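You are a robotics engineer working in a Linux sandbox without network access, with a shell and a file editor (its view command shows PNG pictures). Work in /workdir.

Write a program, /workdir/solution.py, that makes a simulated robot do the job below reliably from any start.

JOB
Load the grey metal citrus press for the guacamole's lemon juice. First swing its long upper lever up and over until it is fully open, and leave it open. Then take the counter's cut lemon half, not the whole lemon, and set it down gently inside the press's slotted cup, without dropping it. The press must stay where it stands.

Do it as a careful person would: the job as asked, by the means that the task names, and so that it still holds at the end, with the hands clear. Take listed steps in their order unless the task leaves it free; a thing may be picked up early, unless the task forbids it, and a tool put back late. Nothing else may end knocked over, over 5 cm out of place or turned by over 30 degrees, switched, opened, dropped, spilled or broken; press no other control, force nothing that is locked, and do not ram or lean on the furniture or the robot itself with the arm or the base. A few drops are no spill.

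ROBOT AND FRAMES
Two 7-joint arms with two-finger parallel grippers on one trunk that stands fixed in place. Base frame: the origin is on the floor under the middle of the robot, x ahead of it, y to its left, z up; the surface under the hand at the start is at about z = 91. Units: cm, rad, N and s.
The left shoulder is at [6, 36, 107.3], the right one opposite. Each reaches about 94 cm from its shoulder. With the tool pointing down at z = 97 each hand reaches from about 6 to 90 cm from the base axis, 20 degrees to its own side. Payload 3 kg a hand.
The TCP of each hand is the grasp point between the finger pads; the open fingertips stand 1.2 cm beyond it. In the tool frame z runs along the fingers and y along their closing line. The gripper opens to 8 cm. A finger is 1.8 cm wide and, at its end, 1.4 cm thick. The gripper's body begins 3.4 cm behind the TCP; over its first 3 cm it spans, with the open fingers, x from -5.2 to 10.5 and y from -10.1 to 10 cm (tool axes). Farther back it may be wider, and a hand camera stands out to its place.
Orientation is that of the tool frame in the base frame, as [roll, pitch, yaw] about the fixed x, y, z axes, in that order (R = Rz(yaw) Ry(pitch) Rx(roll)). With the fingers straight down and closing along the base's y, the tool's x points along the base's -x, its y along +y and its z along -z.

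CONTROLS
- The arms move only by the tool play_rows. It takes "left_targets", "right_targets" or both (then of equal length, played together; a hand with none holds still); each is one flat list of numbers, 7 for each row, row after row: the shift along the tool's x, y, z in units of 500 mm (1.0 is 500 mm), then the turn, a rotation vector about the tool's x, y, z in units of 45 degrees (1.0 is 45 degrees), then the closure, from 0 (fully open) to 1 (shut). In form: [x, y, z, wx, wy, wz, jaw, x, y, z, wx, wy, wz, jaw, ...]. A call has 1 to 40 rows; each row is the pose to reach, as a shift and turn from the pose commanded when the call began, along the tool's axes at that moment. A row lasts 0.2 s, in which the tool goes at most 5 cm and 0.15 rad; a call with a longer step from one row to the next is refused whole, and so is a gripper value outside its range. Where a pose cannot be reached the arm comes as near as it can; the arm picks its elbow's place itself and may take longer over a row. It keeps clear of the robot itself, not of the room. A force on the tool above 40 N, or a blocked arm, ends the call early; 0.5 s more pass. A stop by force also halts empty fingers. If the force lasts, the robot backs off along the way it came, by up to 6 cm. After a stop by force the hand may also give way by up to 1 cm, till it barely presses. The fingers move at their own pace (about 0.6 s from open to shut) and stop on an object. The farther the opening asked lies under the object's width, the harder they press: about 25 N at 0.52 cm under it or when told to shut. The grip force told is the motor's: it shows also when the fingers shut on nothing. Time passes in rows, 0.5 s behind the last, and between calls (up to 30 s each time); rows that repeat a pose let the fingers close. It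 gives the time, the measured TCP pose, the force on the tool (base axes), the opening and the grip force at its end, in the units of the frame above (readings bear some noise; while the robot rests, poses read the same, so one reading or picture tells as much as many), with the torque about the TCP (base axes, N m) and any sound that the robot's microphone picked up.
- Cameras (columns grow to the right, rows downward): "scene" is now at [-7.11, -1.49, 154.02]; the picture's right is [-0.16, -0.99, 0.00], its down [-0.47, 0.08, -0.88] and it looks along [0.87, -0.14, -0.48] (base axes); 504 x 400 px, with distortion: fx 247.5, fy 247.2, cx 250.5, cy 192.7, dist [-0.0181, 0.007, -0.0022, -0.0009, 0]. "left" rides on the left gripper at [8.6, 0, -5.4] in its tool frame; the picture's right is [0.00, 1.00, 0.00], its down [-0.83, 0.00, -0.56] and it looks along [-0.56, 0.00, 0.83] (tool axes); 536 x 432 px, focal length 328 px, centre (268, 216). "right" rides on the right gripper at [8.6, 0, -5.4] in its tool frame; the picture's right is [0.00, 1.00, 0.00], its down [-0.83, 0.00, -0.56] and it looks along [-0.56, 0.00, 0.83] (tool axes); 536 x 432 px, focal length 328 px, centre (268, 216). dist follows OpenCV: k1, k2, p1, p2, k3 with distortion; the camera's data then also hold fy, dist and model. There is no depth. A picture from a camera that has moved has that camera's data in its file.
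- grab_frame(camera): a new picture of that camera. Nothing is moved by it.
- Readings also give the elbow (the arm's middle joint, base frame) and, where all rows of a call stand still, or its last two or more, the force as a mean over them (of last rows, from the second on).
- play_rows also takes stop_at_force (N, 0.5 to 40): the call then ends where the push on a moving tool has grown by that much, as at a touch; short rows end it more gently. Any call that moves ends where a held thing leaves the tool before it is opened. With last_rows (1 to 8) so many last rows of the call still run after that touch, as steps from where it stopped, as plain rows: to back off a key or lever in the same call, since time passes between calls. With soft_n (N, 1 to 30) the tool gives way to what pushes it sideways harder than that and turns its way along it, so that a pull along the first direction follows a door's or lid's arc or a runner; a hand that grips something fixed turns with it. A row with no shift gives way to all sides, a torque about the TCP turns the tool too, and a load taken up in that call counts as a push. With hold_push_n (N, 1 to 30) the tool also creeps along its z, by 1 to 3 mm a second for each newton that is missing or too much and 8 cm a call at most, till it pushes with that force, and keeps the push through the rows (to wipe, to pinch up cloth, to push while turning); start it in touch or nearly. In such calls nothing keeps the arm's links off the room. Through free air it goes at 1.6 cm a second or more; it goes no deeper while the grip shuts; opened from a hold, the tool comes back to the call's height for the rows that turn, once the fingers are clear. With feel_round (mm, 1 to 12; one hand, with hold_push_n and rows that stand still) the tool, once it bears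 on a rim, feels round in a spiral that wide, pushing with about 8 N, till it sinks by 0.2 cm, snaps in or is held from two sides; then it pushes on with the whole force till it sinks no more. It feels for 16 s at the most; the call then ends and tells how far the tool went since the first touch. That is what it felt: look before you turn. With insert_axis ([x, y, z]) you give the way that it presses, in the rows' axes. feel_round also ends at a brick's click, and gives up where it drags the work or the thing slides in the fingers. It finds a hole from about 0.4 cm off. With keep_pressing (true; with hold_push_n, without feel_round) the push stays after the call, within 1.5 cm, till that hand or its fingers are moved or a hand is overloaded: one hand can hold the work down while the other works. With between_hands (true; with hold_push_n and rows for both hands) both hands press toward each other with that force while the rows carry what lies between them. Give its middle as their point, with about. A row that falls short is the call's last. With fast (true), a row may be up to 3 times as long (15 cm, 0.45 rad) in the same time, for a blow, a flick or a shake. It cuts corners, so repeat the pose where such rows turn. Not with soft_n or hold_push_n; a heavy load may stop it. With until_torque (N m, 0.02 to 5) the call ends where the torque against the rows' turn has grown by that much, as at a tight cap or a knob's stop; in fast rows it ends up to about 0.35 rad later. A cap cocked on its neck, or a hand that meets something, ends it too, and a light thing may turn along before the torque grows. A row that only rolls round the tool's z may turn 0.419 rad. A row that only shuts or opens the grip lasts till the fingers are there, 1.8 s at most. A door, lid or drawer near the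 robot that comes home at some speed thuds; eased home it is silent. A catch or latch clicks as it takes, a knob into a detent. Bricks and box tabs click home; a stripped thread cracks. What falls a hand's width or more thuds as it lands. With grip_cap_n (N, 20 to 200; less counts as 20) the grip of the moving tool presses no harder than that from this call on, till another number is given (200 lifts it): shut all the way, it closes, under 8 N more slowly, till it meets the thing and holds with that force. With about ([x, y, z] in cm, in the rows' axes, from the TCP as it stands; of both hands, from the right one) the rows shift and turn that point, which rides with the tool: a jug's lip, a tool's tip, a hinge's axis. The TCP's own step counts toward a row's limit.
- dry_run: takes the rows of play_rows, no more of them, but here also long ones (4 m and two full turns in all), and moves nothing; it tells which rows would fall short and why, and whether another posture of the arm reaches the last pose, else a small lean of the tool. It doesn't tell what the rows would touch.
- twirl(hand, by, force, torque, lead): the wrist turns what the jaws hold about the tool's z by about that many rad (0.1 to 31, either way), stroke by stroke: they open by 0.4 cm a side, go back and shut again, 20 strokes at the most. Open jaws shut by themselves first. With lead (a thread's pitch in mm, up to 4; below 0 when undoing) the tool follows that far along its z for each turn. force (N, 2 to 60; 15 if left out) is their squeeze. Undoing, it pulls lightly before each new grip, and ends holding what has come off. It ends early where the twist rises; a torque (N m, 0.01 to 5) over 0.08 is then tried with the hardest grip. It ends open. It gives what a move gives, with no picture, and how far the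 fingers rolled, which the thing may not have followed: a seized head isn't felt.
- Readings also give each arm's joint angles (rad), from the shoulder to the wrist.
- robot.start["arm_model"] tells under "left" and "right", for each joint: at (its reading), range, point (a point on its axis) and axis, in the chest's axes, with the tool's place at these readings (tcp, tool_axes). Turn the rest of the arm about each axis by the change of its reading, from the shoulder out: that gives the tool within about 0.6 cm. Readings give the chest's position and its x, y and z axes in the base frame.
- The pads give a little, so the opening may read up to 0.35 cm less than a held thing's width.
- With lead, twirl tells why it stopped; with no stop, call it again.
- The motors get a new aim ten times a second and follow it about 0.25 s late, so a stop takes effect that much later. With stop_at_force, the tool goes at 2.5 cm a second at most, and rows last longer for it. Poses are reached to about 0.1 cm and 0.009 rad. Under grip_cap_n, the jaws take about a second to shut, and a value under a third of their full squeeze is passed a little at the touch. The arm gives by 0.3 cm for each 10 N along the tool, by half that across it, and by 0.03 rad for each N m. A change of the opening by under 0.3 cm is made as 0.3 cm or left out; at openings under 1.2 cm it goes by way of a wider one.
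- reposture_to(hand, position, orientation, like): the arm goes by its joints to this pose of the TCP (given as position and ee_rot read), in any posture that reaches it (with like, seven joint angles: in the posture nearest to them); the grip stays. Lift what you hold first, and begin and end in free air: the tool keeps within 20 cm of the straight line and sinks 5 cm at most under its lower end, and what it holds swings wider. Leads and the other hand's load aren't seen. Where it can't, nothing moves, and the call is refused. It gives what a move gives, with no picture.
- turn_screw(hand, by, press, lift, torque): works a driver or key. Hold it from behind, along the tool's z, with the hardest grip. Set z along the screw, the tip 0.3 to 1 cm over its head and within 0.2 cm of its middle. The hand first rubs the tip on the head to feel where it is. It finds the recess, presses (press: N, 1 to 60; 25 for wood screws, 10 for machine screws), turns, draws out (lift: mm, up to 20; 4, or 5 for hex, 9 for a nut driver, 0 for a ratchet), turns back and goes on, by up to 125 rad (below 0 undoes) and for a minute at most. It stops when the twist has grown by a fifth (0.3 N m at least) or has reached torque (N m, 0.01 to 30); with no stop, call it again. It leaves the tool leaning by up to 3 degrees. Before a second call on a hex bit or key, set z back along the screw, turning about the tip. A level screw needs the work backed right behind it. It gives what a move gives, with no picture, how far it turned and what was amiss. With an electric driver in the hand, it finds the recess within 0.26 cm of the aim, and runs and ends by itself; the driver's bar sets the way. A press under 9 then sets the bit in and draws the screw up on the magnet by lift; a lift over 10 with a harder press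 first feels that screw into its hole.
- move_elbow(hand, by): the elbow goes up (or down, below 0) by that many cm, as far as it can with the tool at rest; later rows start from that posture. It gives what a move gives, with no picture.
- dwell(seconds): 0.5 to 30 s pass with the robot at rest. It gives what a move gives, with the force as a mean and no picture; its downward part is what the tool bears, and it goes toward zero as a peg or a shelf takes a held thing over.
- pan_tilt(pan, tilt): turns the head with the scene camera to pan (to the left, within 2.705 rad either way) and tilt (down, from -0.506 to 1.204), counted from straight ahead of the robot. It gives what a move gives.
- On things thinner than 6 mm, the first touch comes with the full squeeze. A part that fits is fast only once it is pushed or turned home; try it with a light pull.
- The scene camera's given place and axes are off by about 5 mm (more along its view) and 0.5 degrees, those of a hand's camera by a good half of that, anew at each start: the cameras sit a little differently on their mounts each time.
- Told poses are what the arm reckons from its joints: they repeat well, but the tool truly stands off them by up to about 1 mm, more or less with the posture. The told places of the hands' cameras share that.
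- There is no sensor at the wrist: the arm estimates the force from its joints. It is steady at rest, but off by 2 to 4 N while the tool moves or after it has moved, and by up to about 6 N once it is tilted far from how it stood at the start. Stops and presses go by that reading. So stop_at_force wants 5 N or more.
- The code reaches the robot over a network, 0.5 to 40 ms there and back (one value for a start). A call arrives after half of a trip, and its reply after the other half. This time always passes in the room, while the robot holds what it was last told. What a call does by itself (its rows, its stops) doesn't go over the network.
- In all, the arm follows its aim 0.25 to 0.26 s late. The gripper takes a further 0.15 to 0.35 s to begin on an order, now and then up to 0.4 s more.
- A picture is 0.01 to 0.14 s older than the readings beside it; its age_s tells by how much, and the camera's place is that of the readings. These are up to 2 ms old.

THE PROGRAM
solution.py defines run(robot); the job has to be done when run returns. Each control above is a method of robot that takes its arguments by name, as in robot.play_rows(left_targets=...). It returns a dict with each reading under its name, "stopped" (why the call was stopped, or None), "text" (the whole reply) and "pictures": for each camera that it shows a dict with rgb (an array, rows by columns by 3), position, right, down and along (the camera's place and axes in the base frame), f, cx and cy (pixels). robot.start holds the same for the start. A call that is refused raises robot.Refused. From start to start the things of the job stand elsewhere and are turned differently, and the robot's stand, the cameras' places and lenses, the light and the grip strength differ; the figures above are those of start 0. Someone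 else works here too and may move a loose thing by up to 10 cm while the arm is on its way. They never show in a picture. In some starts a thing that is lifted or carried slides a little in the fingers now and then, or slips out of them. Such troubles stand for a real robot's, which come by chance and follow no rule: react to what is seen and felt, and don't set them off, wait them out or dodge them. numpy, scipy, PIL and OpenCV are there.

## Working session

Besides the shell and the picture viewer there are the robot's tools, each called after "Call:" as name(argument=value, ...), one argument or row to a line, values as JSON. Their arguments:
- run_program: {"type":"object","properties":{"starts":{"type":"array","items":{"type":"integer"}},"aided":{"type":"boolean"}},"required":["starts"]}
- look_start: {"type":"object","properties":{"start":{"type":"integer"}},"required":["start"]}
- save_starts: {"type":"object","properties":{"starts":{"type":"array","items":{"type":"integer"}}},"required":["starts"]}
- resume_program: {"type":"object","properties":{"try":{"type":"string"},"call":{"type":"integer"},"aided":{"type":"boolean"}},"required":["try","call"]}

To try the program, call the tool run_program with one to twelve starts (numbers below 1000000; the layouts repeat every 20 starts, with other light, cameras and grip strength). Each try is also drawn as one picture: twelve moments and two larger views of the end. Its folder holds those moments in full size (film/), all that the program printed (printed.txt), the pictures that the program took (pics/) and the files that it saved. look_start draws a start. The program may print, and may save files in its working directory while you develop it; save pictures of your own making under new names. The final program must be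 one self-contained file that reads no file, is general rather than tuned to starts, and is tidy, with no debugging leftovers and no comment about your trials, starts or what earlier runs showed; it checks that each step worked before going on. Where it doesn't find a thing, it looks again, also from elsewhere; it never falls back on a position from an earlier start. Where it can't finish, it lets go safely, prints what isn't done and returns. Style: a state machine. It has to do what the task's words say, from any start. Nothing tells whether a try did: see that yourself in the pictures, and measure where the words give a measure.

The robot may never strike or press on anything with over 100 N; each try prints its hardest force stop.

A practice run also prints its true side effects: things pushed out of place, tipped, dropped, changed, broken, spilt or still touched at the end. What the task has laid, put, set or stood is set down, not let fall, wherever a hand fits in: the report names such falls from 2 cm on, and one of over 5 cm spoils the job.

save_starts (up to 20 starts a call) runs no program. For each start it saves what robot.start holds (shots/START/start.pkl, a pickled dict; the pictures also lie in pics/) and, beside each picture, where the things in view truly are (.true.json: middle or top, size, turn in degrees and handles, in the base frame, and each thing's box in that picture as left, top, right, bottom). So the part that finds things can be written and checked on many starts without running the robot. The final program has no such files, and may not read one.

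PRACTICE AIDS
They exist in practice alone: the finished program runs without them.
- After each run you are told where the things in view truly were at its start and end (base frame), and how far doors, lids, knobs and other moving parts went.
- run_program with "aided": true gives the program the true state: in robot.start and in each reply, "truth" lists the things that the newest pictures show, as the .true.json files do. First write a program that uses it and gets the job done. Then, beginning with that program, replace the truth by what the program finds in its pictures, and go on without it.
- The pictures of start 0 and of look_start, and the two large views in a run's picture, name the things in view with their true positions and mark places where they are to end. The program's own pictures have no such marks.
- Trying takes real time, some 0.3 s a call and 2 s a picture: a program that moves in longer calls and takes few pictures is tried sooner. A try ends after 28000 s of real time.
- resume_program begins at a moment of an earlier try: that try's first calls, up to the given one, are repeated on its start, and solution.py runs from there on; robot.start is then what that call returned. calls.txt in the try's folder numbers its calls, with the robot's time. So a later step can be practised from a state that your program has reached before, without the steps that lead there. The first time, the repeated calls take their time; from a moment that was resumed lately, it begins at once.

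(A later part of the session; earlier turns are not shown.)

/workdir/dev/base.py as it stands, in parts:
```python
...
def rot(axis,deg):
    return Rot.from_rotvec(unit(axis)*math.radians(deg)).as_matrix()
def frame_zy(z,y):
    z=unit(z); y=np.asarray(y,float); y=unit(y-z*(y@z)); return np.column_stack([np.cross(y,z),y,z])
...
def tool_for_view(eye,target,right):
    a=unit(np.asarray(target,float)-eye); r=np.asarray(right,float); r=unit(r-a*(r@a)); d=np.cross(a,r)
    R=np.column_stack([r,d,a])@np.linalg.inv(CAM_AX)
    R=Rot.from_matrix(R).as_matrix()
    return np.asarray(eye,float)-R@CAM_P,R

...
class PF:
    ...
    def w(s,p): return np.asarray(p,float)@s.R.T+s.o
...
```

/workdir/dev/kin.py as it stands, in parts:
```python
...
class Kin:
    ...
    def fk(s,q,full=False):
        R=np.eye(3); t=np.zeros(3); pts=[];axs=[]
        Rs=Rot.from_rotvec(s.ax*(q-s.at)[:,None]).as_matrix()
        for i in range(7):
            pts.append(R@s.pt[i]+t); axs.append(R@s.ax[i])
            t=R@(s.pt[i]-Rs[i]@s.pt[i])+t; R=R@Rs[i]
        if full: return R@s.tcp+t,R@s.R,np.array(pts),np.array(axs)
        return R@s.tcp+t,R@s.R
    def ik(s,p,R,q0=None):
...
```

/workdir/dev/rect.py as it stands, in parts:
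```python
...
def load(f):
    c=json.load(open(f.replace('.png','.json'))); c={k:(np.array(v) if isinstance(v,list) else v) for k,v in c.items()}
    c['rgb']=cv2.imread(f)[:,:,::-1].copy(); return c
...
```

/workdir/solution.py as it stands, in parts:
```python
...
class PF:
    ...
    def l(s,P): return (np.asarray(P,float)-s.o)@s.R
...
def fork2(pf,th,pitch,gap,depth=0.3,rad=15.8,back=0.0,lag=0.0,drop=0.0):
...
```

View /tmp/m.png

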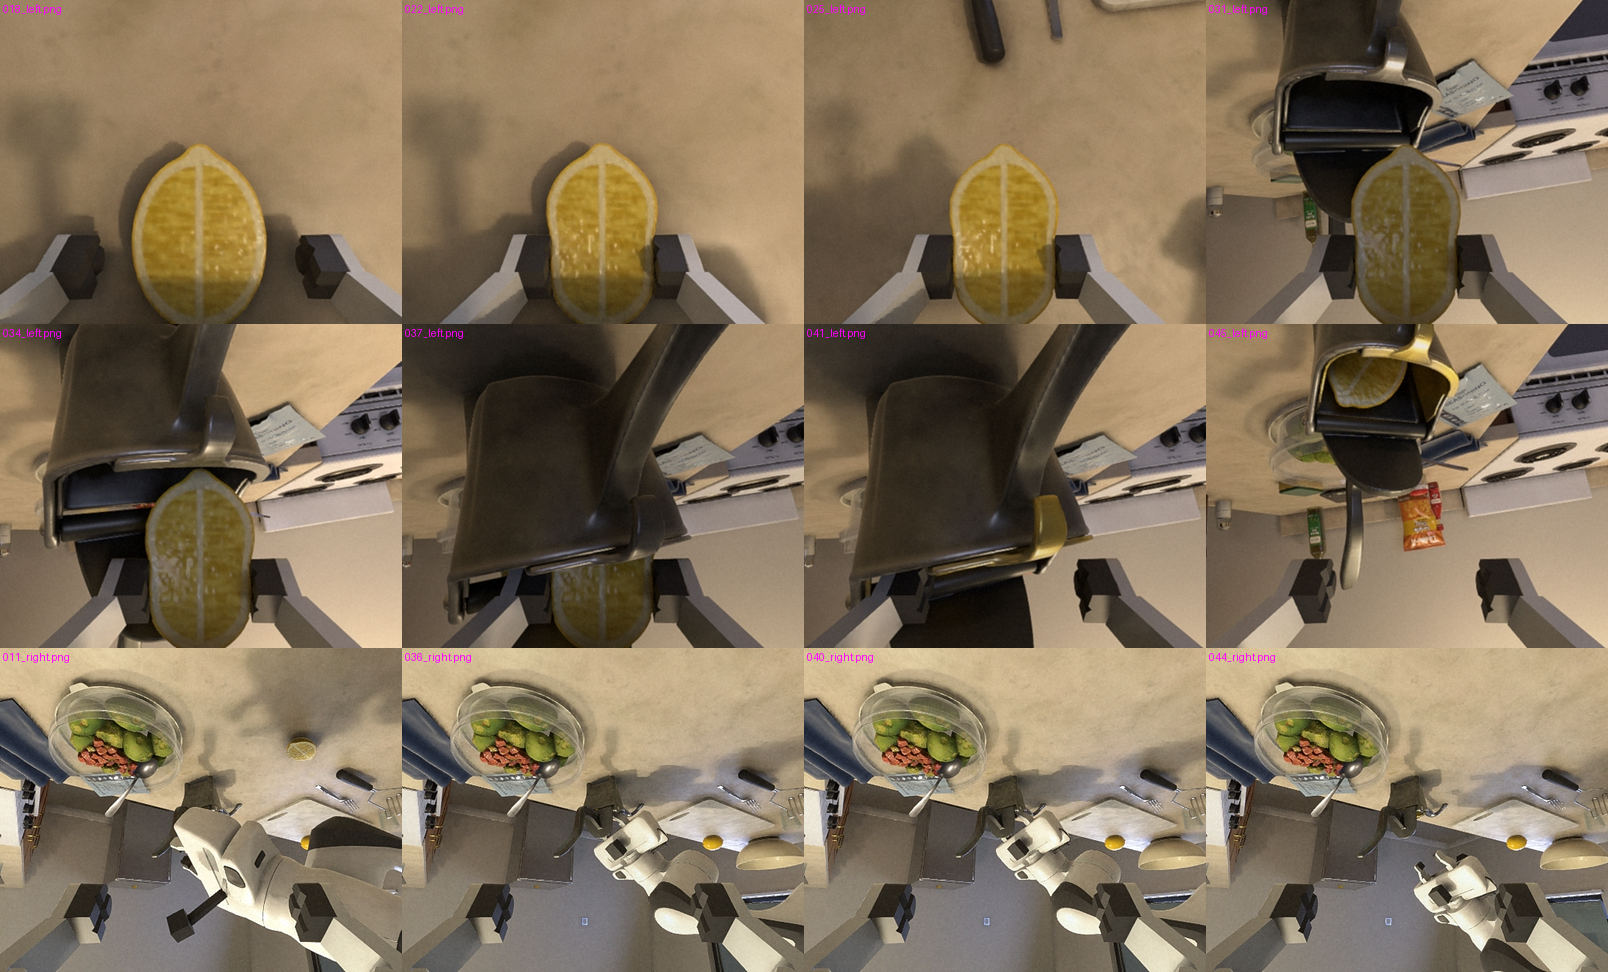

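```bash
cd /workdir; cat > dev/t5.py <<'E'
import sys; sys.path.insert(0,'dev')
from kin import *; from base import *
K=Kin('left'); print(K.rng.T.round(2),K.at)
def sw(R):
    z=R[:,2]; ax=np.cross([0,0,-1],z); s=np.linalg.norm(ax); v=ax/max(s,1e-9)*math.atan2(s,-z[2])
    T=np.diag([-1,1,-1]).T@Rot.from_rotvec(-v).as_matrix()@R
    t=math.atan2(T[1,0],T[0,0]); t=(t-1.15+math.pi)%(2*math.pi)+1.15-math.pi
    return np.array([v[0],v[1],t])
def unsw(s): return Rot.from_rotvec([s[0],s[1],0]).as_matrix()@np.diag([-1,1,-1])@Rot.from_rotvec([0,0,s[2]]).as_matrix()
def path(q,p,R):
    p0,R0=K.fk(q); s0,s1=sw(R0),sw(R); n=int(max(np.linalg.norm(p-p0)/5,np.linalg.norm(s1-s0)/.2))+1; worst=0
    for k in range(1,n+1):
        q,e=K.ik(p0+(p-p0)*k/n,unsw(s0+(s1-s0)*k/n),q); worst=max(worst,e)
    return q,worst
if __name__=='__main__':
  q0,_=path(K.at.copy(),np.array([60,8,112.]),frame_zy([0,0,-1],[1,0,0])); print(q0.round(2))
  hs=list(range(-180,180,20)); print(' '*10,' '.join('%5d'%h for h in hs))
  for x in(40,50,60,70,80):
    for y in(-15,0,15,30):
        out=[]
        for h in hs:
            a=np.array([math.cos(math.radians(h)),math.sin(math.radians(h)),0]); th=math.radians(46)
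            z=a*math.cos(th)-np.array([0,0,math.sin(th)]); R=frame_zy(z,np.cross(a,[0,0,1]))
            P=np.array([x,y,93.5])-2*a
            q,e=path(q0,P+[0,0,12],R); q,e2=path(q,P,R)
            m=np.minimum(q-K.rng[:,0],K.rng[:,1]-q)
            out.append('   - ' if max(e,e2)>.1 else '%d:%3.1f'%(m.argmin()+1,m.min()))
        print('%4d %4d '%(x,y),' '.join(out))
E
OMP_NUM_THREADS=1 python3 dev/t5.py
```

```text
[[-2.86 -1.73 -2.86  0.1  -2.86 -0.58 -3.65]
 [ 2.86  1.73  2.86  3.04  2.86  3.12  2.08]] [ 0.25447 -0.06894  0.09547  1.41843  0.00611  1.79141  0.35064]
[ 0.33  0.16  0.16  1.74 -0.03  1.24 -1.07]
            -180  -160  -140  -120  -100   -80   -60   -40   -20     0    20    40    60    80   100   120   140   160
  40  -15  2:1.0 2:1.2 7:1.1 4:0.9 4:0.8 6:0.7    -  4:0.8 4:0.8 4:0.9 4:1.1 2:1.2 2:1.0 2:0.9    -     -     -  2:0.8
  40    0  4:1.2 4:1.0 4:0.8 4:0.6 4:0.5 4:0.4 7:0.0 6:0.0 6:0.2 4:0.5 4:0.6 4:0.8 4:1.0 4:1.1 2:1.2 2:1.2 2:1.2 2:1.2
  40   15  4:0.9 4:0.8 4:0.6 4:0.5 4:0.3 4:0.2 4:0.0    -     -  4:0.0 4:0.2 4:0.3 4:0.5 4:0.7 4:0.8 4:0.9 4:1.0 4:1.0
  40   30  4:0.8 4:0.7 4:0.6 4:0.5 4:0.3 4:0.2 7:0.0    -     -     -     -  4:0.0 4:0.2 4:0.3 4:0.5 4:0.6 4:0.7 4:0.8
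  50  -15     -  2:0.9 7:1.1 7:1.0 7:0.9 7:0.8 7:0.0 6:0.6 6:1.0 4:1.1 2:1.2 2:1.1 2:0.9    -     -     -     -     - 
  50    0  2:1.0 2:1.2 4:1.1 4:0.9 4:0.8 4:0.7 7:0.0 6:0.1 4:0.7 4:0.7 4:0.8 4:0.9 4:1.1 2:1.2 2:1.0 2:1.0 2:0.9 2:1.0
  50   15  2:1.2 4:1.2 4:1.0 4:0.8 4:0.6 4:0.5 7:0.0 7:0.0 6:0.0 4:0.4 4:0.4 4:0.6 4:0.7 4:0.9 4:1.1 4:1.2 2:1.2 2:1.2
  50   30  4:1.2 4:1.1 4:1.0 4:0.8 4:0.6 4:0.5 7:0.0 7:0.0 6:0.0    -  4:0.3 4:0.3 4:0.4 4:0.6 4:0.8 4:0.9 4:1.1 4:1.1
  60  -15     -     -  2:0.7 7:0.9 7:0.8 7:0.6 7:0.0 6:0.4 6:0.9 2:1.2 2:1.1 2:0.9    -     -     -     -     -     - 
  60    0     -  2:0.8 2:1.0 7:1.1 7:1.0 7:0.9 7:0.0 7:0.0 6:0.7 4:0.9 4:1.0 4:1.2 2:1.1 2:1.0 2:0.7    -     -     - 
  60   15  2:0.9 2:1.0 2:1.1 4:1.2 4:1.0 4:0.8 7:0.0 7:0.0 6:0.1 4:0.7 4:0.7 4:0.8 4:1.0 4:1.2 2:1.1 2:1.0 2:0.9 2:0.9
  60   30  2:1.0 2:1.1 2:1.2 4:1.2 4:1.0 4:0.8 7:0.0 7:0.0 7:0.0 5:0.4 4:0.6 4:0.6 4:0.7 4:0.9 4:1.1 2:1.2 2:1.1 2:1.0
  70  -15     -     -     -     -  7:0.6 7:0.5 7:0.0 6:0.6 6:0.8 2:1.0 2:0.9    -     -     -     -     -     -     - 
  70    0     -     -     -  2:0.9 7:0.9 7:0.8 7:0.0 7:0.1 6:0.5 6:0.9 2:1.2 2:1.1 2:0.9    -     -     -     -     - 
  70   15     -     -  2:0.8 2:1.0 7:1.1 7:0.9 7:0.0 7:0.0 6:0.3 6:0.7 4:1.0 4:1.1 2:1.2 2:1.0 2:0.8    -     -     - 
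  70   30     -     -  2:0.8 2:1.0 2:1.1 7:1.1 7:0.0 7:0.0 7:0.0 6:0.1 6:0.8 4:0.9 4:1.1 2:1.2 2:1.1 2:0.9    -     - 
  80  -15     -     -     -     -     -  7:0.2 7:0.0 7:0.6 2:0.7 2:0.7    -     -     -     -     -     -     -     - 
  80    0     -     -     -     -  2:0.6 7:0.6 7:0.0 7:0.2 6:0.6 6:0.9 2:0.9 2:0.8    -     -     -     -     -     - 
  80   15     -     -     -     -  2:0.8 7:0.8 7:0.0 7:0.0 6:0.4 6:0.6 6:1.0 2:1.0 2:0.9    -     -     -     -     - 
  80   30     -     -     -     -  2:0.8 7:0.9    -  7:0.0 7:0.0 6:0.4 6:0.8 6:1.1 2:1.1 2:0.9    -     -     -     - 
```

```bash
cd /workdir; cat > dev/t6.py <<'E'
import sys; sys.path.insert(0,'dev')
from t5 import *
def view(c,az,el,d,roll):
    # az relative to direction target->shoulder; roll 0: camera below, 90: camera left,180 top,-90 right
    a=math.atan2(36-c[1],6-c[0])+math.radians(az); e=math.radians(el)
    back=np.array([math.cos(a)*math.cos(e),math.sin(a)*math.cos(e),math.sin(e)])
    r=np.array([math.sin(a),-math.cos(a),0])
    return tool_for_view(c+d*back,c,rot(-back,roll)@r)
for y in(-11.2,-1.2):
  c=PF(80,y).w([7,0,6])
  for roll in(0,-60,-90,90,120,150,180):
    for el in(45,55,65,75,85):
        out=[]
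        for az in(-30,0,30):
          for d in(24,30):
            p,R=view(c,az,el,d,roll); q,e=path(K.at.copy(),p,R); m=np.minimum(q-K.rng[:,0],K.rng[:,1]-q)
            out.append('   -  ' if e>.1 else '%d:%3.1f '%(m.argmin()+1,m.min()))
        print(y,'roll',roll,'el',el,''.join(out),p.round(0),sw(R).round(2))
E
OMP_NUM_THREADS=1 python3 dev/t6.py
```

```text
[[-2.86 -1.73 -2.86  0.1  -2.86 -0.58 -3.65]
 [ 2.86  1.73  2.86  3.04  2.86  3.12  2.08]] [ 0.25447 -0.06894  0.09547  1.41843  0.00611  1.79141  0.35064]
-11.2 roll 0 el 45    -  4:0.7 4:0.7 4:1.0    -  4:0.7  [ 71.  -5. 114.] [ 0.01 -0.19 -0.04]
-11.2 roll 0 el 55    -     -     -     -     -     -   [ 75.  -5. 116.] [ 0.   -0.01 -0.04]
-11.2 roll 0 el 65    -     -     -     -     -     -   [ 78.  -5. 117.] [-0.01  0.16 -0.04]
-11.2 roll 0 el 75    -     -     -     -     -     -   [ 82.  -5. 118.] [-0.01  0.34 -0.04]
-11.2 roll 0 el 85    -     -     -     -     -     -   [ 85.  -5. 118.] [-0.02  0.51 -0.04]
-11.2 roll -60 el 45    -     -  2:1.1 2:1.3 7:1.0 7:0.9  [ 70.  -2. 113.] [-0.51 -0.43 -0.88]
-11.2 roll -60 el 55    -     -  4:0.7 4:0.9 7:0.9 7:0.9  [ 73.  -2. 115.] [-0.51 -0.27 -0.92]
-11.2 roll -60 el 65    -     -     -     -  7:0.8 7:0.8  [ 76.  -2. 117.] [-0.51 -0.12 -0.97]
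-11.2 roll -60 el 75    -     -     -     -     -     -   [ 80.  -2. 118.] [-0.51  0.04 -1.01]
-11.2 roll -60 el 85    -     -     -     -     -     -   [ 83.  -1. 118.] [-0.52  0.2  -1.06]
-11.2 roll -90 el 45 4:0.3 4:0.8 2:1.2 4:1.3 6:0.6 6:0.6  [ 68.  -1. 112.] [-0.63 -0.7  -1.35]
-11.2 roll -90 el 55    -     -  2:1.1 7:1.3 7:0.7 7:0.6  [ 71.  -1. 114.] [-0.61 -0.55 -1.41]
-11.2 roll -90 el 65    -     -  4:0.9 4:1.0 7:0.5 7:0.5  [ 74.  -1. 116.] [-0.6  -0.4  -1.47]
-11.2 roll -90 el 75    -     -     -     -  7:0.4 7:0.3  [ 78.  -1. 117.] [-0.6  -0.25 -1.53]
-11.2 roll -90 el 85    -     -     -     -     -     -   [ 81.  -1. 118.] [-0.6  -0.1  -1.58]
-11.2 roll 90 el 45 6:0.6 6:0.6 2:1.2 4:1.3 4:0.3 4:0.8  [ 69. -10. 112.] [ 0.68 -0.66  1.28]
-11.2 roll 90 el 55 6:0.9 6:0.9 2:1.1 2:1.3    -     -   [ 71.  -9. 114.] [ 0.65 -0.51  1.34]
-11.2 roll 90 el 65 2:1.2 6:1.2 4:0.9 4:1.0    -     -   [ 75.  -9. 116.] [ 0.63 -0.36  1.4 ]
-11.2 roll 90 el 75 2:1.1 4:1.0    -     -     -     -   [ 78.  -9. 117.] [ 0.61 -0.21  1.45]
-11.2 roll 90 el 85    -     -     -     -     -     -   [ 82.  -9. 118.] [ 0.6  -0.06  1.51]
-11.2 roll 120 el 45 6:0.1 6:0.1 5:1.1 5:1.1 2:0.9 2:1.1  [ 67.  -9. 110.] [ 0.66 -0.98  1.82]
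-11.2 roll 120 el 55 6:0.3 6:0.4 6:1.2 6:1.2 2:0.9 4:1.0  [ 70.  -9. 113.] [ 0.62 -0.83  1.88]
-11.2 roll 120 el 65 6:0.7 6:0.7 2:1.2 2:1.3    -  4:0.4  [ 73.  -9. 115.] [ 0.58 -0.67  1.94]
-11.2 roll 120 el 75 6:1.0 6:1.1 2:1.1 4:1.1    -     -   [ 76.  -9. 116.] [ 0.56 -0.52  1.99]
-11.2 roll 120 el 85 2:1.1 4:1.1 4:0.3    -     -     -   [ 79.  -9. 117.] [ 0.54 -0.36  2.04]
-11.2 roll 150 el 45 7:0.0    -  5:0.5 5:0.5 2:1.1 5:1.2  [ 66.  -8. 109.] [ 0.43 -1.26  2.44]
-11.2 roll 150 el 55 7:0.0 7:0.0 6:0.9 6:0.9 2:1.1 2:1.3  [ 69.  -8. 112.] [ 0.4  -1.09  2.48]
-11.2 roll 150 el 65 7:0.0 7:0.0 6:0.9 6:0.9 2:1.1 2:1.2  [ 71.  -7. 114.] [ 0.37 -0.93  2.51]
-11.2 roll 150 el 75 7:0.5 7:0.4 6:1.0 6:1.1 4:1.0 4:0.9  [ 75.  -7. 116.] [ 0.34 -0.76  2.54]
-11.2 roll 150 el 85 7:0.6 7:0.6 2:1.1 4:1.1    -     -   [ 78.  -7. 117.] [ 0.33 -0.59  2.57]
-11.2 roll 180 el 45 7:0.0 7:0.0    -     -  5:0.8 5:0.9  [ 66.  -6. 109.] [ 0.05 -1.38  3.11]
-11.2 roll 180 el 55 7:0.0 7:0.0 6:0.0 6:0.1 5:1.1 5:1.2  [ 68.  -6. 112.] [ 0.04 -1.21  3.11]
-11.2 roll 180 el 65 7:0.0 7:0.0 6:0.4 6:0.4 6:1.1 6:1.2  [ 71.  -5. 114.] [ 0.04 -1.03  3.11]
-11.2 roll 180 el 75 7:0.0 7:0.0 6:0.7 7:0.7 2:1.2 2:1.3  [ 74.  -5. 116.] [ 0.03 -0.86  3.11]
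-11.2 roll 180 el 85 7:0.0 7:0.0 7:0.7 7:0.6 2:1.1 4:1.0  [ 77.  -5. 117.] [ 0.02 -0.69  3.11]
-1.2 roll 0 el 45 4:1.0 4:1.1 4:1.1 4:1.3 4:1.0 4:1.1  [ 72.   3. 114.] [ 0.03 -0.18 -0.14]
-1.2 roll 0 el 55    -     -     -  4:0.4    -     -   [ 75.   4. 116.] [ 0.   -0.01 -0.14]
-1.2 roll 0 el 65    -     -     -     -     -     -   [ 78.   4. 117.] [-0.02  0.16 -0.14]
-1.2 roll 0 el 75    -     -     -     -     -     -   [ 82.   5. 118.] [-0.05  0.33 -0.14]
-1.2 roll 0 el 85    -     -     -     -     -     -   [ 85.   5. 118.] [-0.07  0.51 -0.14]
-1.2 roll -60 el 45 4:0.6 4:0.8 2:1.3 4:1.4 6:1.0 7:1.0  [ 70.   7. 113.] [-0.46 -0.49 -0.98]
-1.2 roll -60 el 55    -     -  4:1.1 4:1.2 7:1.0 7:0.9  [ 73.   7. 115.] [-0.47 -0.33 -1.03]
-1.2 roll -60 el 65    -     -     -  4:0.4 7:0.9 7:0.8  [ 76.   8. 117.] [-0.49 -0.17 -1.07]
-1.2 roll -60 el 75    -     -     -     -  4:0.6 4:0.5  [ 79.   8. 118.] [-0.51 -0.01 -1.12]
-1.2 roll -60 el 85    -     -     -     -     -     -   [ 83.   9. 118.] [-0.54  0.15 -1.17]
-1.2 roll -90 el 45 2:1.0 2:1.1 4:1.3 4:1.1 6:0.6 6:0.6  [ 68.   7. 112.] [-0.55 -0.77 -1.46]
-1.2 roll -90 el 55 4:0.5 4:0.7 2:1.3 4:1.4 6:0.8 7:0.7  [ 71.   7. 114.] [-0.55 -0.62 -1.52]
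-1.2 roll -90 el 65    -     -  7:1.1 7:1.1 7:0.6 7:0.5  [ 74.   8. 116.] [-0.56 -0.47 -1.58]
-1.2 roll -90 el 75    -     -  4:0.7 4:0.7 7:0.5 7:0.4  [ 77.   8. 117.] [-0.57 -0.31 -1.63]
-1.2 roll -90 el 85    -     -     -     -  7:0.3 7:0.3  [ 81.   9. 118.] [-0.58 -0.16 -1.69]
-1.2 roll 90 el 45 6:0.6 6:0.6 4:1.3 4:1.1 2:0.9 2:1.1  [ 69.  -1. 112.] [ 0.75 -0.58  1.17]
-1.2 roll 90 el 55 6:0.9 6:0.9 2:1.3 4:1.4 4:0.5 4:0.7  [ 72.  -1. 114.] [ 0.7  -0.44  1.23]
-1.2 roll 90 el 65 6:1.1 6:1.2 2:1.1 4:1.3    -     -   [ 75.  -0. 116.] [ 0.66 -0.29  1.29]
-1.2 roll 90 el 75 2:1.2 2:1.3 4:0.7 4:0.7    -     -   [ 78.   0. 117.] [ 0.63 -0.14  1.35]
-1.2 roll 90 el 85 4:1.0 4:0.8    -     -     -     -   [ 82.   1. 118.] [0.6  0.01 1.4 ]
-1.2 roll 120 el 45 6:0.0 6:0.0 5:1.1 4:1.0 2:1.1 2:1.2  [ 68.  -1. 110.] [ 0.76 -0.9   1.72]
-1.2 roll 120 el 55 6:0.3 6:0.3 6:1.2 4:1.1 2:1.1 2:1.2  [ 70.  -0. 113.] [ 0.7  -0.76  1.78]
-1.2 roll 120 el 65 6:0.6 6:0.7 6:1.3 4:1.3 4:1.0 4:1.0  [ 73.   0. 115.] [ 0.65 -0.61  1.83]
-1.2 roll 120 el 75 6:0.9 6:1.0 2:1.2 2:1.3    -     -   [ 76.   1. 116.] [ 0.61 -0.45  1.88]
-1.2 roll 120 el 85 6:1.2 2:1.3 4:1.0 4:0.9    -     -   [ 80.   1. 117.] [ 0.57 -0.3   1.93]
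-1.2 roll 150 el 45    -     -  5:0.4 5:0.5 5:1.2 4:1.2  [ 67.   1. 109.] [ 0.56 -1.21  2.33]
-1.2 roll 150 el 55 7:0.0 7:0.0 5:0.8 5:0.9 2:1.3 4:1.3  [ 69.   1. 112.] [ 0.51 -1.05  2.37]
-1.2 roll 150 el 65 7:0.0 7:0.0 6:0.8 6:0.9 2:1.2 2:1.3  [ 72.   1. 114.] [ 0.46 -0.88  2.4 ]
-1.2 roll 150 el 75 7:0.3 7:0.2 6:1.0 6:1.0 2:1.2 4:1.2  [ 75.   2. 116.] [ 0.42 -0.72  2.43]
-1.2 roll 150 el 85 7:0.6 7:0.5 6:1.2 2:1.3 4:1.0 4:0.8  [ 78.   2. 117.] [ 0.39 -0.55  2.46]
-1.2 roll 180 el 45 7:0.0 7:0.0    -     -  5:0.8 5:0.9  [ 66.   3. 109.] [ 0.2  -1.37  3.  ]
-1.2 roll 180 el 55 7:0.0    -     -  6:0.0 5:1.0 4:1.1  [ 68.   3. 112.] [ 0.17 -1.2   3.  ]
-1.2 roll 180 el 65 7:0.0 7:0.0 6:0.3 6:0.4 6:1.1 6:1.2  [ 71.   3. 114.] [ 0.15 -1.02  3.  ]
-1.2 roll 180 el 75 7:0.0 7:0.0 6:0.6 7:0.6 6:1.1 6:1.2  [ 74.   4. 116.] [ 0.12 -0.85  3.  ]
-1.2 roll 180 el 85 7:0.0 7:0.0 7:0.6 7:0.6 2:1.2 2:1.3  [ 77.   4. 117.] [ 0.1  -0.68  3.  ]
```

```bash
mkdir -p /workdir/src && cd /workdir && cat > src/a_motion.py <<'E'
"""Load the citrus press: swing its lever fully open, then set the lemon half in its cup.

Lengths are in cm. The press frame has its origin on the counter under the hinge, u along the
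shut lever, z up and v = z x u. The lemon frame has its origin in the middle of the cut face,
x along the fruit and z out of the cut face.
"""
import math
from collections import namedtuple

import cv2
import numpy as np
from scipy.spatial.transform import Rotation

COUNTER = 91.0
UP = np.array([0.0, 0.0, 1.0])
TOOL_DOWN = np.diag([-1.0, 1.0, -1.0])
FULL_OPENING = 8.0

Pose = namedtuple("Pose", "p R")


class GiveUp(Exception):
    """The job cannot be finished."""


# ---------------------------------------------------------------- geometry

def unit(v):
    return np.asarray(v, float) / np.linalg.norm(v)


def turn(rotvec):
    return cv2.Rodrigues(np.asarray(rotvec, float))[0]


def rotvec(R):
    return Rotation.from_matrix(R).as_rotvec()


def level(angle):
    return np.array([math.cos(angle), math.sin(angle), 0.0])


def axes_zy(z, y):
    z = unit(z)
    y = unit(y - z * np.dot(y, z))
    return np.column_stack([np.cross(y, z), y, z])


def place(frame, points):
    return np.asarray(points, float) @ frame.R.T + frame.p


def local(frame, points):
    return (np.asarray(points, float) - frame.p) @ frame.R


def compose(frame, pose):
    return Pose(place(frame, pose.p), frame.R @ pose.R)


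def inverse(frame):
    return Pose(-frame.p @ frame.R, frame.R.T)


def shifted(pose, by):
    return Pose(pose.p + by, pose.R)


def swing_twist(R):
    """A tool orientation as its lean from straight down (2 numbers) and its roll."""
    axis = np.cross(-UP, R[:, 2])
    sine = np.linalg.norm(axis)
    swing = axis * math.atan2(sine, -R[2, 2]) / max(sine, 1e-9)
    rest = TOOL_DOWN @ turn(-swing) @ R
    return np.array([swing[0], swing[1], math.atan2(rest[1, 0], rest[0, 0])])


def straight(start, goal, step, long_way=False, turn_step=0.13):
    """Poses along a straight line, leaning and rolling evenly."""
    first = swing_twist(start.R)
    change = swing_twist(goal.R) - first
    change[2] = math.remainder(change[2], math.tau)
    if long_way:
        change[2] -= math.copysign(math.tau, change[2])
    angle = np.linalg.norm(change[:2]) + abs(change[2])
    count = max(1, math.ceil(max(np.linalg.norm(goal.p - start.p) / step, angle / turn_step)))
    poses = []
    for share in np.arange(1, count + 1) / count:
        lean_x, lean_y, roll = first + share * change
        poses.append(Pose(start.p + share * (goal.p - start.p),
                          turn([lean_x, lean_y, 0]) @ TOOL_DOWN @ turn(roll * UP)))
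    return poses


# ---------------------------------------------------------------- the arms

class Arm:
    """One arm: its last readings, a model to plan with, and its moves."""

    def __init__(self, robot, side):
        self.robot, self.side = robot, side
        model = robot.start["arm_model"][side]
        chest = Pose(np.array(robot.start["chest position"]), np.array(robot.start["chest axes"]).T)
        self.zero = np.array(model["at"])
        self.low, self.high = np.array(model["range"]).T
        self.points = place(chest, model["point"])
        self.axes = np.array([unit(chest.R @ axis) for axis in model["axis"]])
        self.tool = compose(chest, Pose(model["tcp"], Rotation.from_matrix(np.array(model["tool_axes"]).T).as_matrix()))
        self.shoulder = self.points[0]
        self.read(robot.start)
        self.aim, self.gap = self.pose, min(self.opening, FULL_OPENING)

    def read(self, reply):
        side = self.side
        self.pose = Pose(np.array(reply[side + "_position"]),
                         Rotation.from_euler("xyz", reply[side + "_ee_rot"]).as_matrix())
        self.joints = np.array(reply[side + "_joint angles"])
        self.opening = reply[side + "_opening"]
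        self.force = np.array(reply[side + "_wrist_force"])

    def forward(self, joints):
        link, points, axes = Pose(np.zeros(3), np.eye(3)), [], []
        for point, axis, angle in zip(self.points, self.axes, joints - self.zero):
            points.append(place(link, point))
            axes.append(link.R @ axis)
            R = turn(axis * angle)
            link = compose(link, Pose(point - R @ point, R))
        return compose(link, self.tool), np.array(points), np.array(axes)

    def follow(self, joints, poses):
        """The joints after following the poses, and the least room left to a joint's limit."""
        room = 1.0
        for goal in poses:
            for _ in range(30):
                tool, points, axes = self.forward(joints)
                error = np.r_[goal.p - tool.p, 20 * rotvec(goal.R @ tool.R.T)]
                if np.linalg.norm(error) < 0.1:
                    break
                J = np.vstack([np.cross(axes, tool.p - points).T, 20 * axes.T])
                change = J.T @ np.linalg.solve(J @ J.T + 4 * np.eye(6), error)
                joints = np.clip(joints + change / max(1, 5 * np.abs(change).max()), self.low, self.high)
            else:
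                return joints, -1.0
            room = min(room, (joints - self.low).min(), (self.high - joints).min())
        return joints, room

    def plan(self, goals):
        """For each goal in turn, whether to roll the long way round; and the room at the limits."""
        start, joints, ways, least = self.aim, self.joints, [], 1.0
        for goal in goals:
            way = False
            after, room = self.follow(joints, straight(start, goal, 8, False, 0.4))
            if room < 0.15:
                other_after, other_room = self.follow(joints, straight(start, goal, 8, True, 0.4))
                if other_room > room + 0.1:
                    way, after, room = True, other_after, other_room
            start, joints, least = goal, after, min(least, room)
            ways.append(way)
        return ways, least

    def play(self, poses, gap=None, **options):
        """Follow the poses with the jaws at the given gap; tell whether the tool got there."""
        self.gap = self.gap if gap is None else gap
        closure = min(1.0, max(0.0, 1 - self.gap / FULL_OPENING))
        for first in range(0, len(poses), 20):
            part, rows = poses[first:first + 20], []
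            for pose in part:
                rows += [*(local(self.aim, pose.p) / 50), *(rotvec(self.aim.R.T @ pose.R) / (math.pi / 4)), closure]
            reply = self.robot.play_rows(**{self.side + "_targets": [float(x) for x in rows]}, **options)
            self.read(reply)
            self.aim = part[-1]
            off = np.linalg.norm(self.pose.p - self.aim.p)
            askew = np.linalg.norm(rotvec(self.aim.R.T @ self.pose.R))
            if reply["stopped"] or off > 0.4 or askew > 0.03:
                print('SHORT', off, askew, reply["stopped"], reply["text"][-300:])  #DEV
                self.aim = self.pose
                return False
        return True

    def go(self, *goals, step=4.0, gap=None, **options):
        start, poses = self.aim, []
        for goal, long_way in zip(goals, self.plan(goals)[0]):
            poses += straight(start, goal, step, long_way)
            start = goal
        return self.play(poses, gap, **options)

    def set_jaws(self, gap, **options):
        return self.play([self.aim] * 5, gap, **options)


HAND_CAMERA = Pose(np.array([8.6, 0.0, -5.4]), axes_zy([-0.564, 0, 0.826], np.array([-0.826, 0, -0.564])))


def viewpoint(target, bearing, elevation, distance, roll):
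    """The tool pose whose camera looks at the target from that bearing; angles in degrees."""
    side, rise = level(math.radians(bearing)), math.radians(elevation)
    back = side * math.cos(rise) + UP * math.sin(rise)
    R = axes_zy(-back, -side) @ turn(math.radians(roll) * UP)
    return compose(Pose(target + distance * back, R), inverse(HAND_CAMERA))


# ---------------------------------------------------------------- poses of the hand at the press

HINGE_HEIGHT = 9.2
FORK_GAP = 3.2
FORK_RADIUS = 15.8


def fork_pose(angle, back=0.0, drop=0.0):
    """The open jaws round the lever's handle, raised by the angle (degrees), in the press frame."""
    def radial(degrees):
        return np.array([math.cos(math.radians(degrees - 6.8)), 0, math.sin(math.radians(degrees - 6.8))])

    pitch = math.radians(np.interp(angle, [0, 25], [40, 25]))
    R = axes_zy([0, -math.cos(pitch), -math.sin(pitch)], radial(angle - 0.1 * max(angle, 0) + 90))
    ahead = R[:, 1]
    if R[:, 0] @ radial(angle) < 0:
        R = R @ np.diag([-1.0, -1.0, 1.0])
    handle = HINGE_HEIGHT * UP + FORK_RADIUS * radial(angle) - 0.1 * radial(angle + 90) + [0, 0.4, 0]
    return Pose(handle + ahead * (FORK_GAP / 2 - 0.35 - drop) + R[:, 2] * (0.3 - back), R)


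E
cat > dev/e4.py <<'E'
import json
def truth(r,name):
    for t in r.get('truth',[]):
        if t['name']==name: return t
def run(robot):
    L=Arm(robot,'left'); Rr=Arm(robot,'right'); log=[]
    t=truth(robot.start,'citrus press lever'); lem=truth(robot.start,'lemon half')
    def pf(t): return Pose(np.array([t['pivot'][0],t['pivot'][1],91.]),turn(UP*(math.atan2(t['axis'][1],t['axis'][0])-math.pi/2)))
    P=pf(t)
    Rr.go(viewpoint(np.array([66,0,91.]),-120,42,78,0))
    def shot(tag,cam='left'):
        g=robot.grab_frame(camera=cam); log.append(dict(tag=tag,cam=cam,truth=[x for x in g['truth'] if 'press' in x['name'] or 'lemon' in x['name'] or 'strain' in x['name']],p=list(L.pose.p),R=L.pose.R.tolist(),text=g['text'][:200]))
        json.dump(log,open('log.json','w'))
        t=truth(g,'citrus press lever'); l=truth(g,'lemon half'); print(tag,L.joints.round(2),t and (t['pivot'],t['axis'],t['now']),l and l['centre']); return g
    def pv(c,az,el,d,roll):
        c=place(P,c); b=math.degrees(math.atan2(*(L.shoulder-c)[1::-1])); return viewpoint(c,b+az,el,d,roll)
    L.go(pv([7,0,6],5,60,27,-90)); shot('sA')
    L.go(pv([7,0,6],0,78,27,150)); shot('sB')
    L.go(pv([7,0,6],-10,62,27,90)); g=shot('sC'); P=pf(truth(g,'citrus press lever'))
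    f=lambda *a,**k: compose(P,fork_pose(*a,**k))
    L.go(shifted(f(0,8,.6),6*UP),f(0,8,.6),gap=FORK_GAP); shot('sF')
    L.go(f(0,0,.6),step=1); L.go(f(-2),step=.3)
    L.play([f(a) for a in [*np.arange(0,139,3.),139,140,140]]); L.go(f(140,5),step=.7); shot('oF')
    L.go(f(140,12))
    L.go(pv([6,0,6],0,76,28,150),gap=8); shot('oB')
    L.go(pv([6,0,6],-10,62,27,90)); g=shot('oC')
    shot('o','right'); g=shot('o','scene')
    c=np.array((truth(g,'lemon half') or lem)['centre']); b=math.degrees(math.atan2(*(L.shoulder-c)[1::-1]))
    L.go(viewpoint(c,b,75,32,120)); shot('lA')
    L.go(viewpoint(c,b,80,20,140)); shot('lB')
E
cat src/a_motion.py dev/e4.py > solution.py
cat > /tmp/chk.py <<'E'
import sys; sys.path.insert(0,'/workdir/dev'); sys.path.insert(0,'/workdir')
import pickle,base,numpy as np,solution as S
class R: start=pickle.load(open('/workdir/shots/0/start.pkl','rb'))
L=S.Arm(R,'left'); print(L.forward(L.joints)[0].p,L.pose.p,L.shoulder)
pf=base.PF(0,0,0,0)
for a in(0,20,90,140):
    p,Rr=base.fork2(pf,a,float(np.interp(a,[0,25],[40,25])),3.2,lag=a*.1); q=S.fork_pose(a); print(np.abs(p-q.p).max(),np.abs(Rr-q.R).max())
print(S.HAND_CAMERA.R.T.round(2))
v=S.viewpoint(np.array([83,0,97.]),155,60,27,-90); print(v.p,S.swing_twist(v.R),L.plan([v,S.viewpoint(np.array([83,0,97.]),155,78,27,150)]))
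Rr=S.Arm(R,'right'); v=S.viewpoint(np.array([66,0,91.]),-120,42,78,0); print(v.p,S.swing_twist(v.R),Rr.plan([v]))
E
python3 /tmp/chk.py
```

```text
[ 53.3589961   18.29120045 135.09081369] [ 53.38  18.37 135.15] [  5.9972  35.9888 107.3   ]
0.0 0.0
1.7763568394002505e-15 0.0
3.552713678800501e-15 2.498001805406602e-16
0.0 1.1102230246251565e-16
[[ 0.    1.    0.  ]
 [-0.83  0.   -0.56]
 [-0.56  0.    0.83]]
[ 76.6979516    7.41536844 112.32079594] [-0.75910477 -0.15050204 -0.96933321] ([False, True], 1.0)
[ 41.83375846 -41.85715818 139.97832547] [ 0.20668845 -0.11933163 -1.04719755] ([False], 1.0)
```

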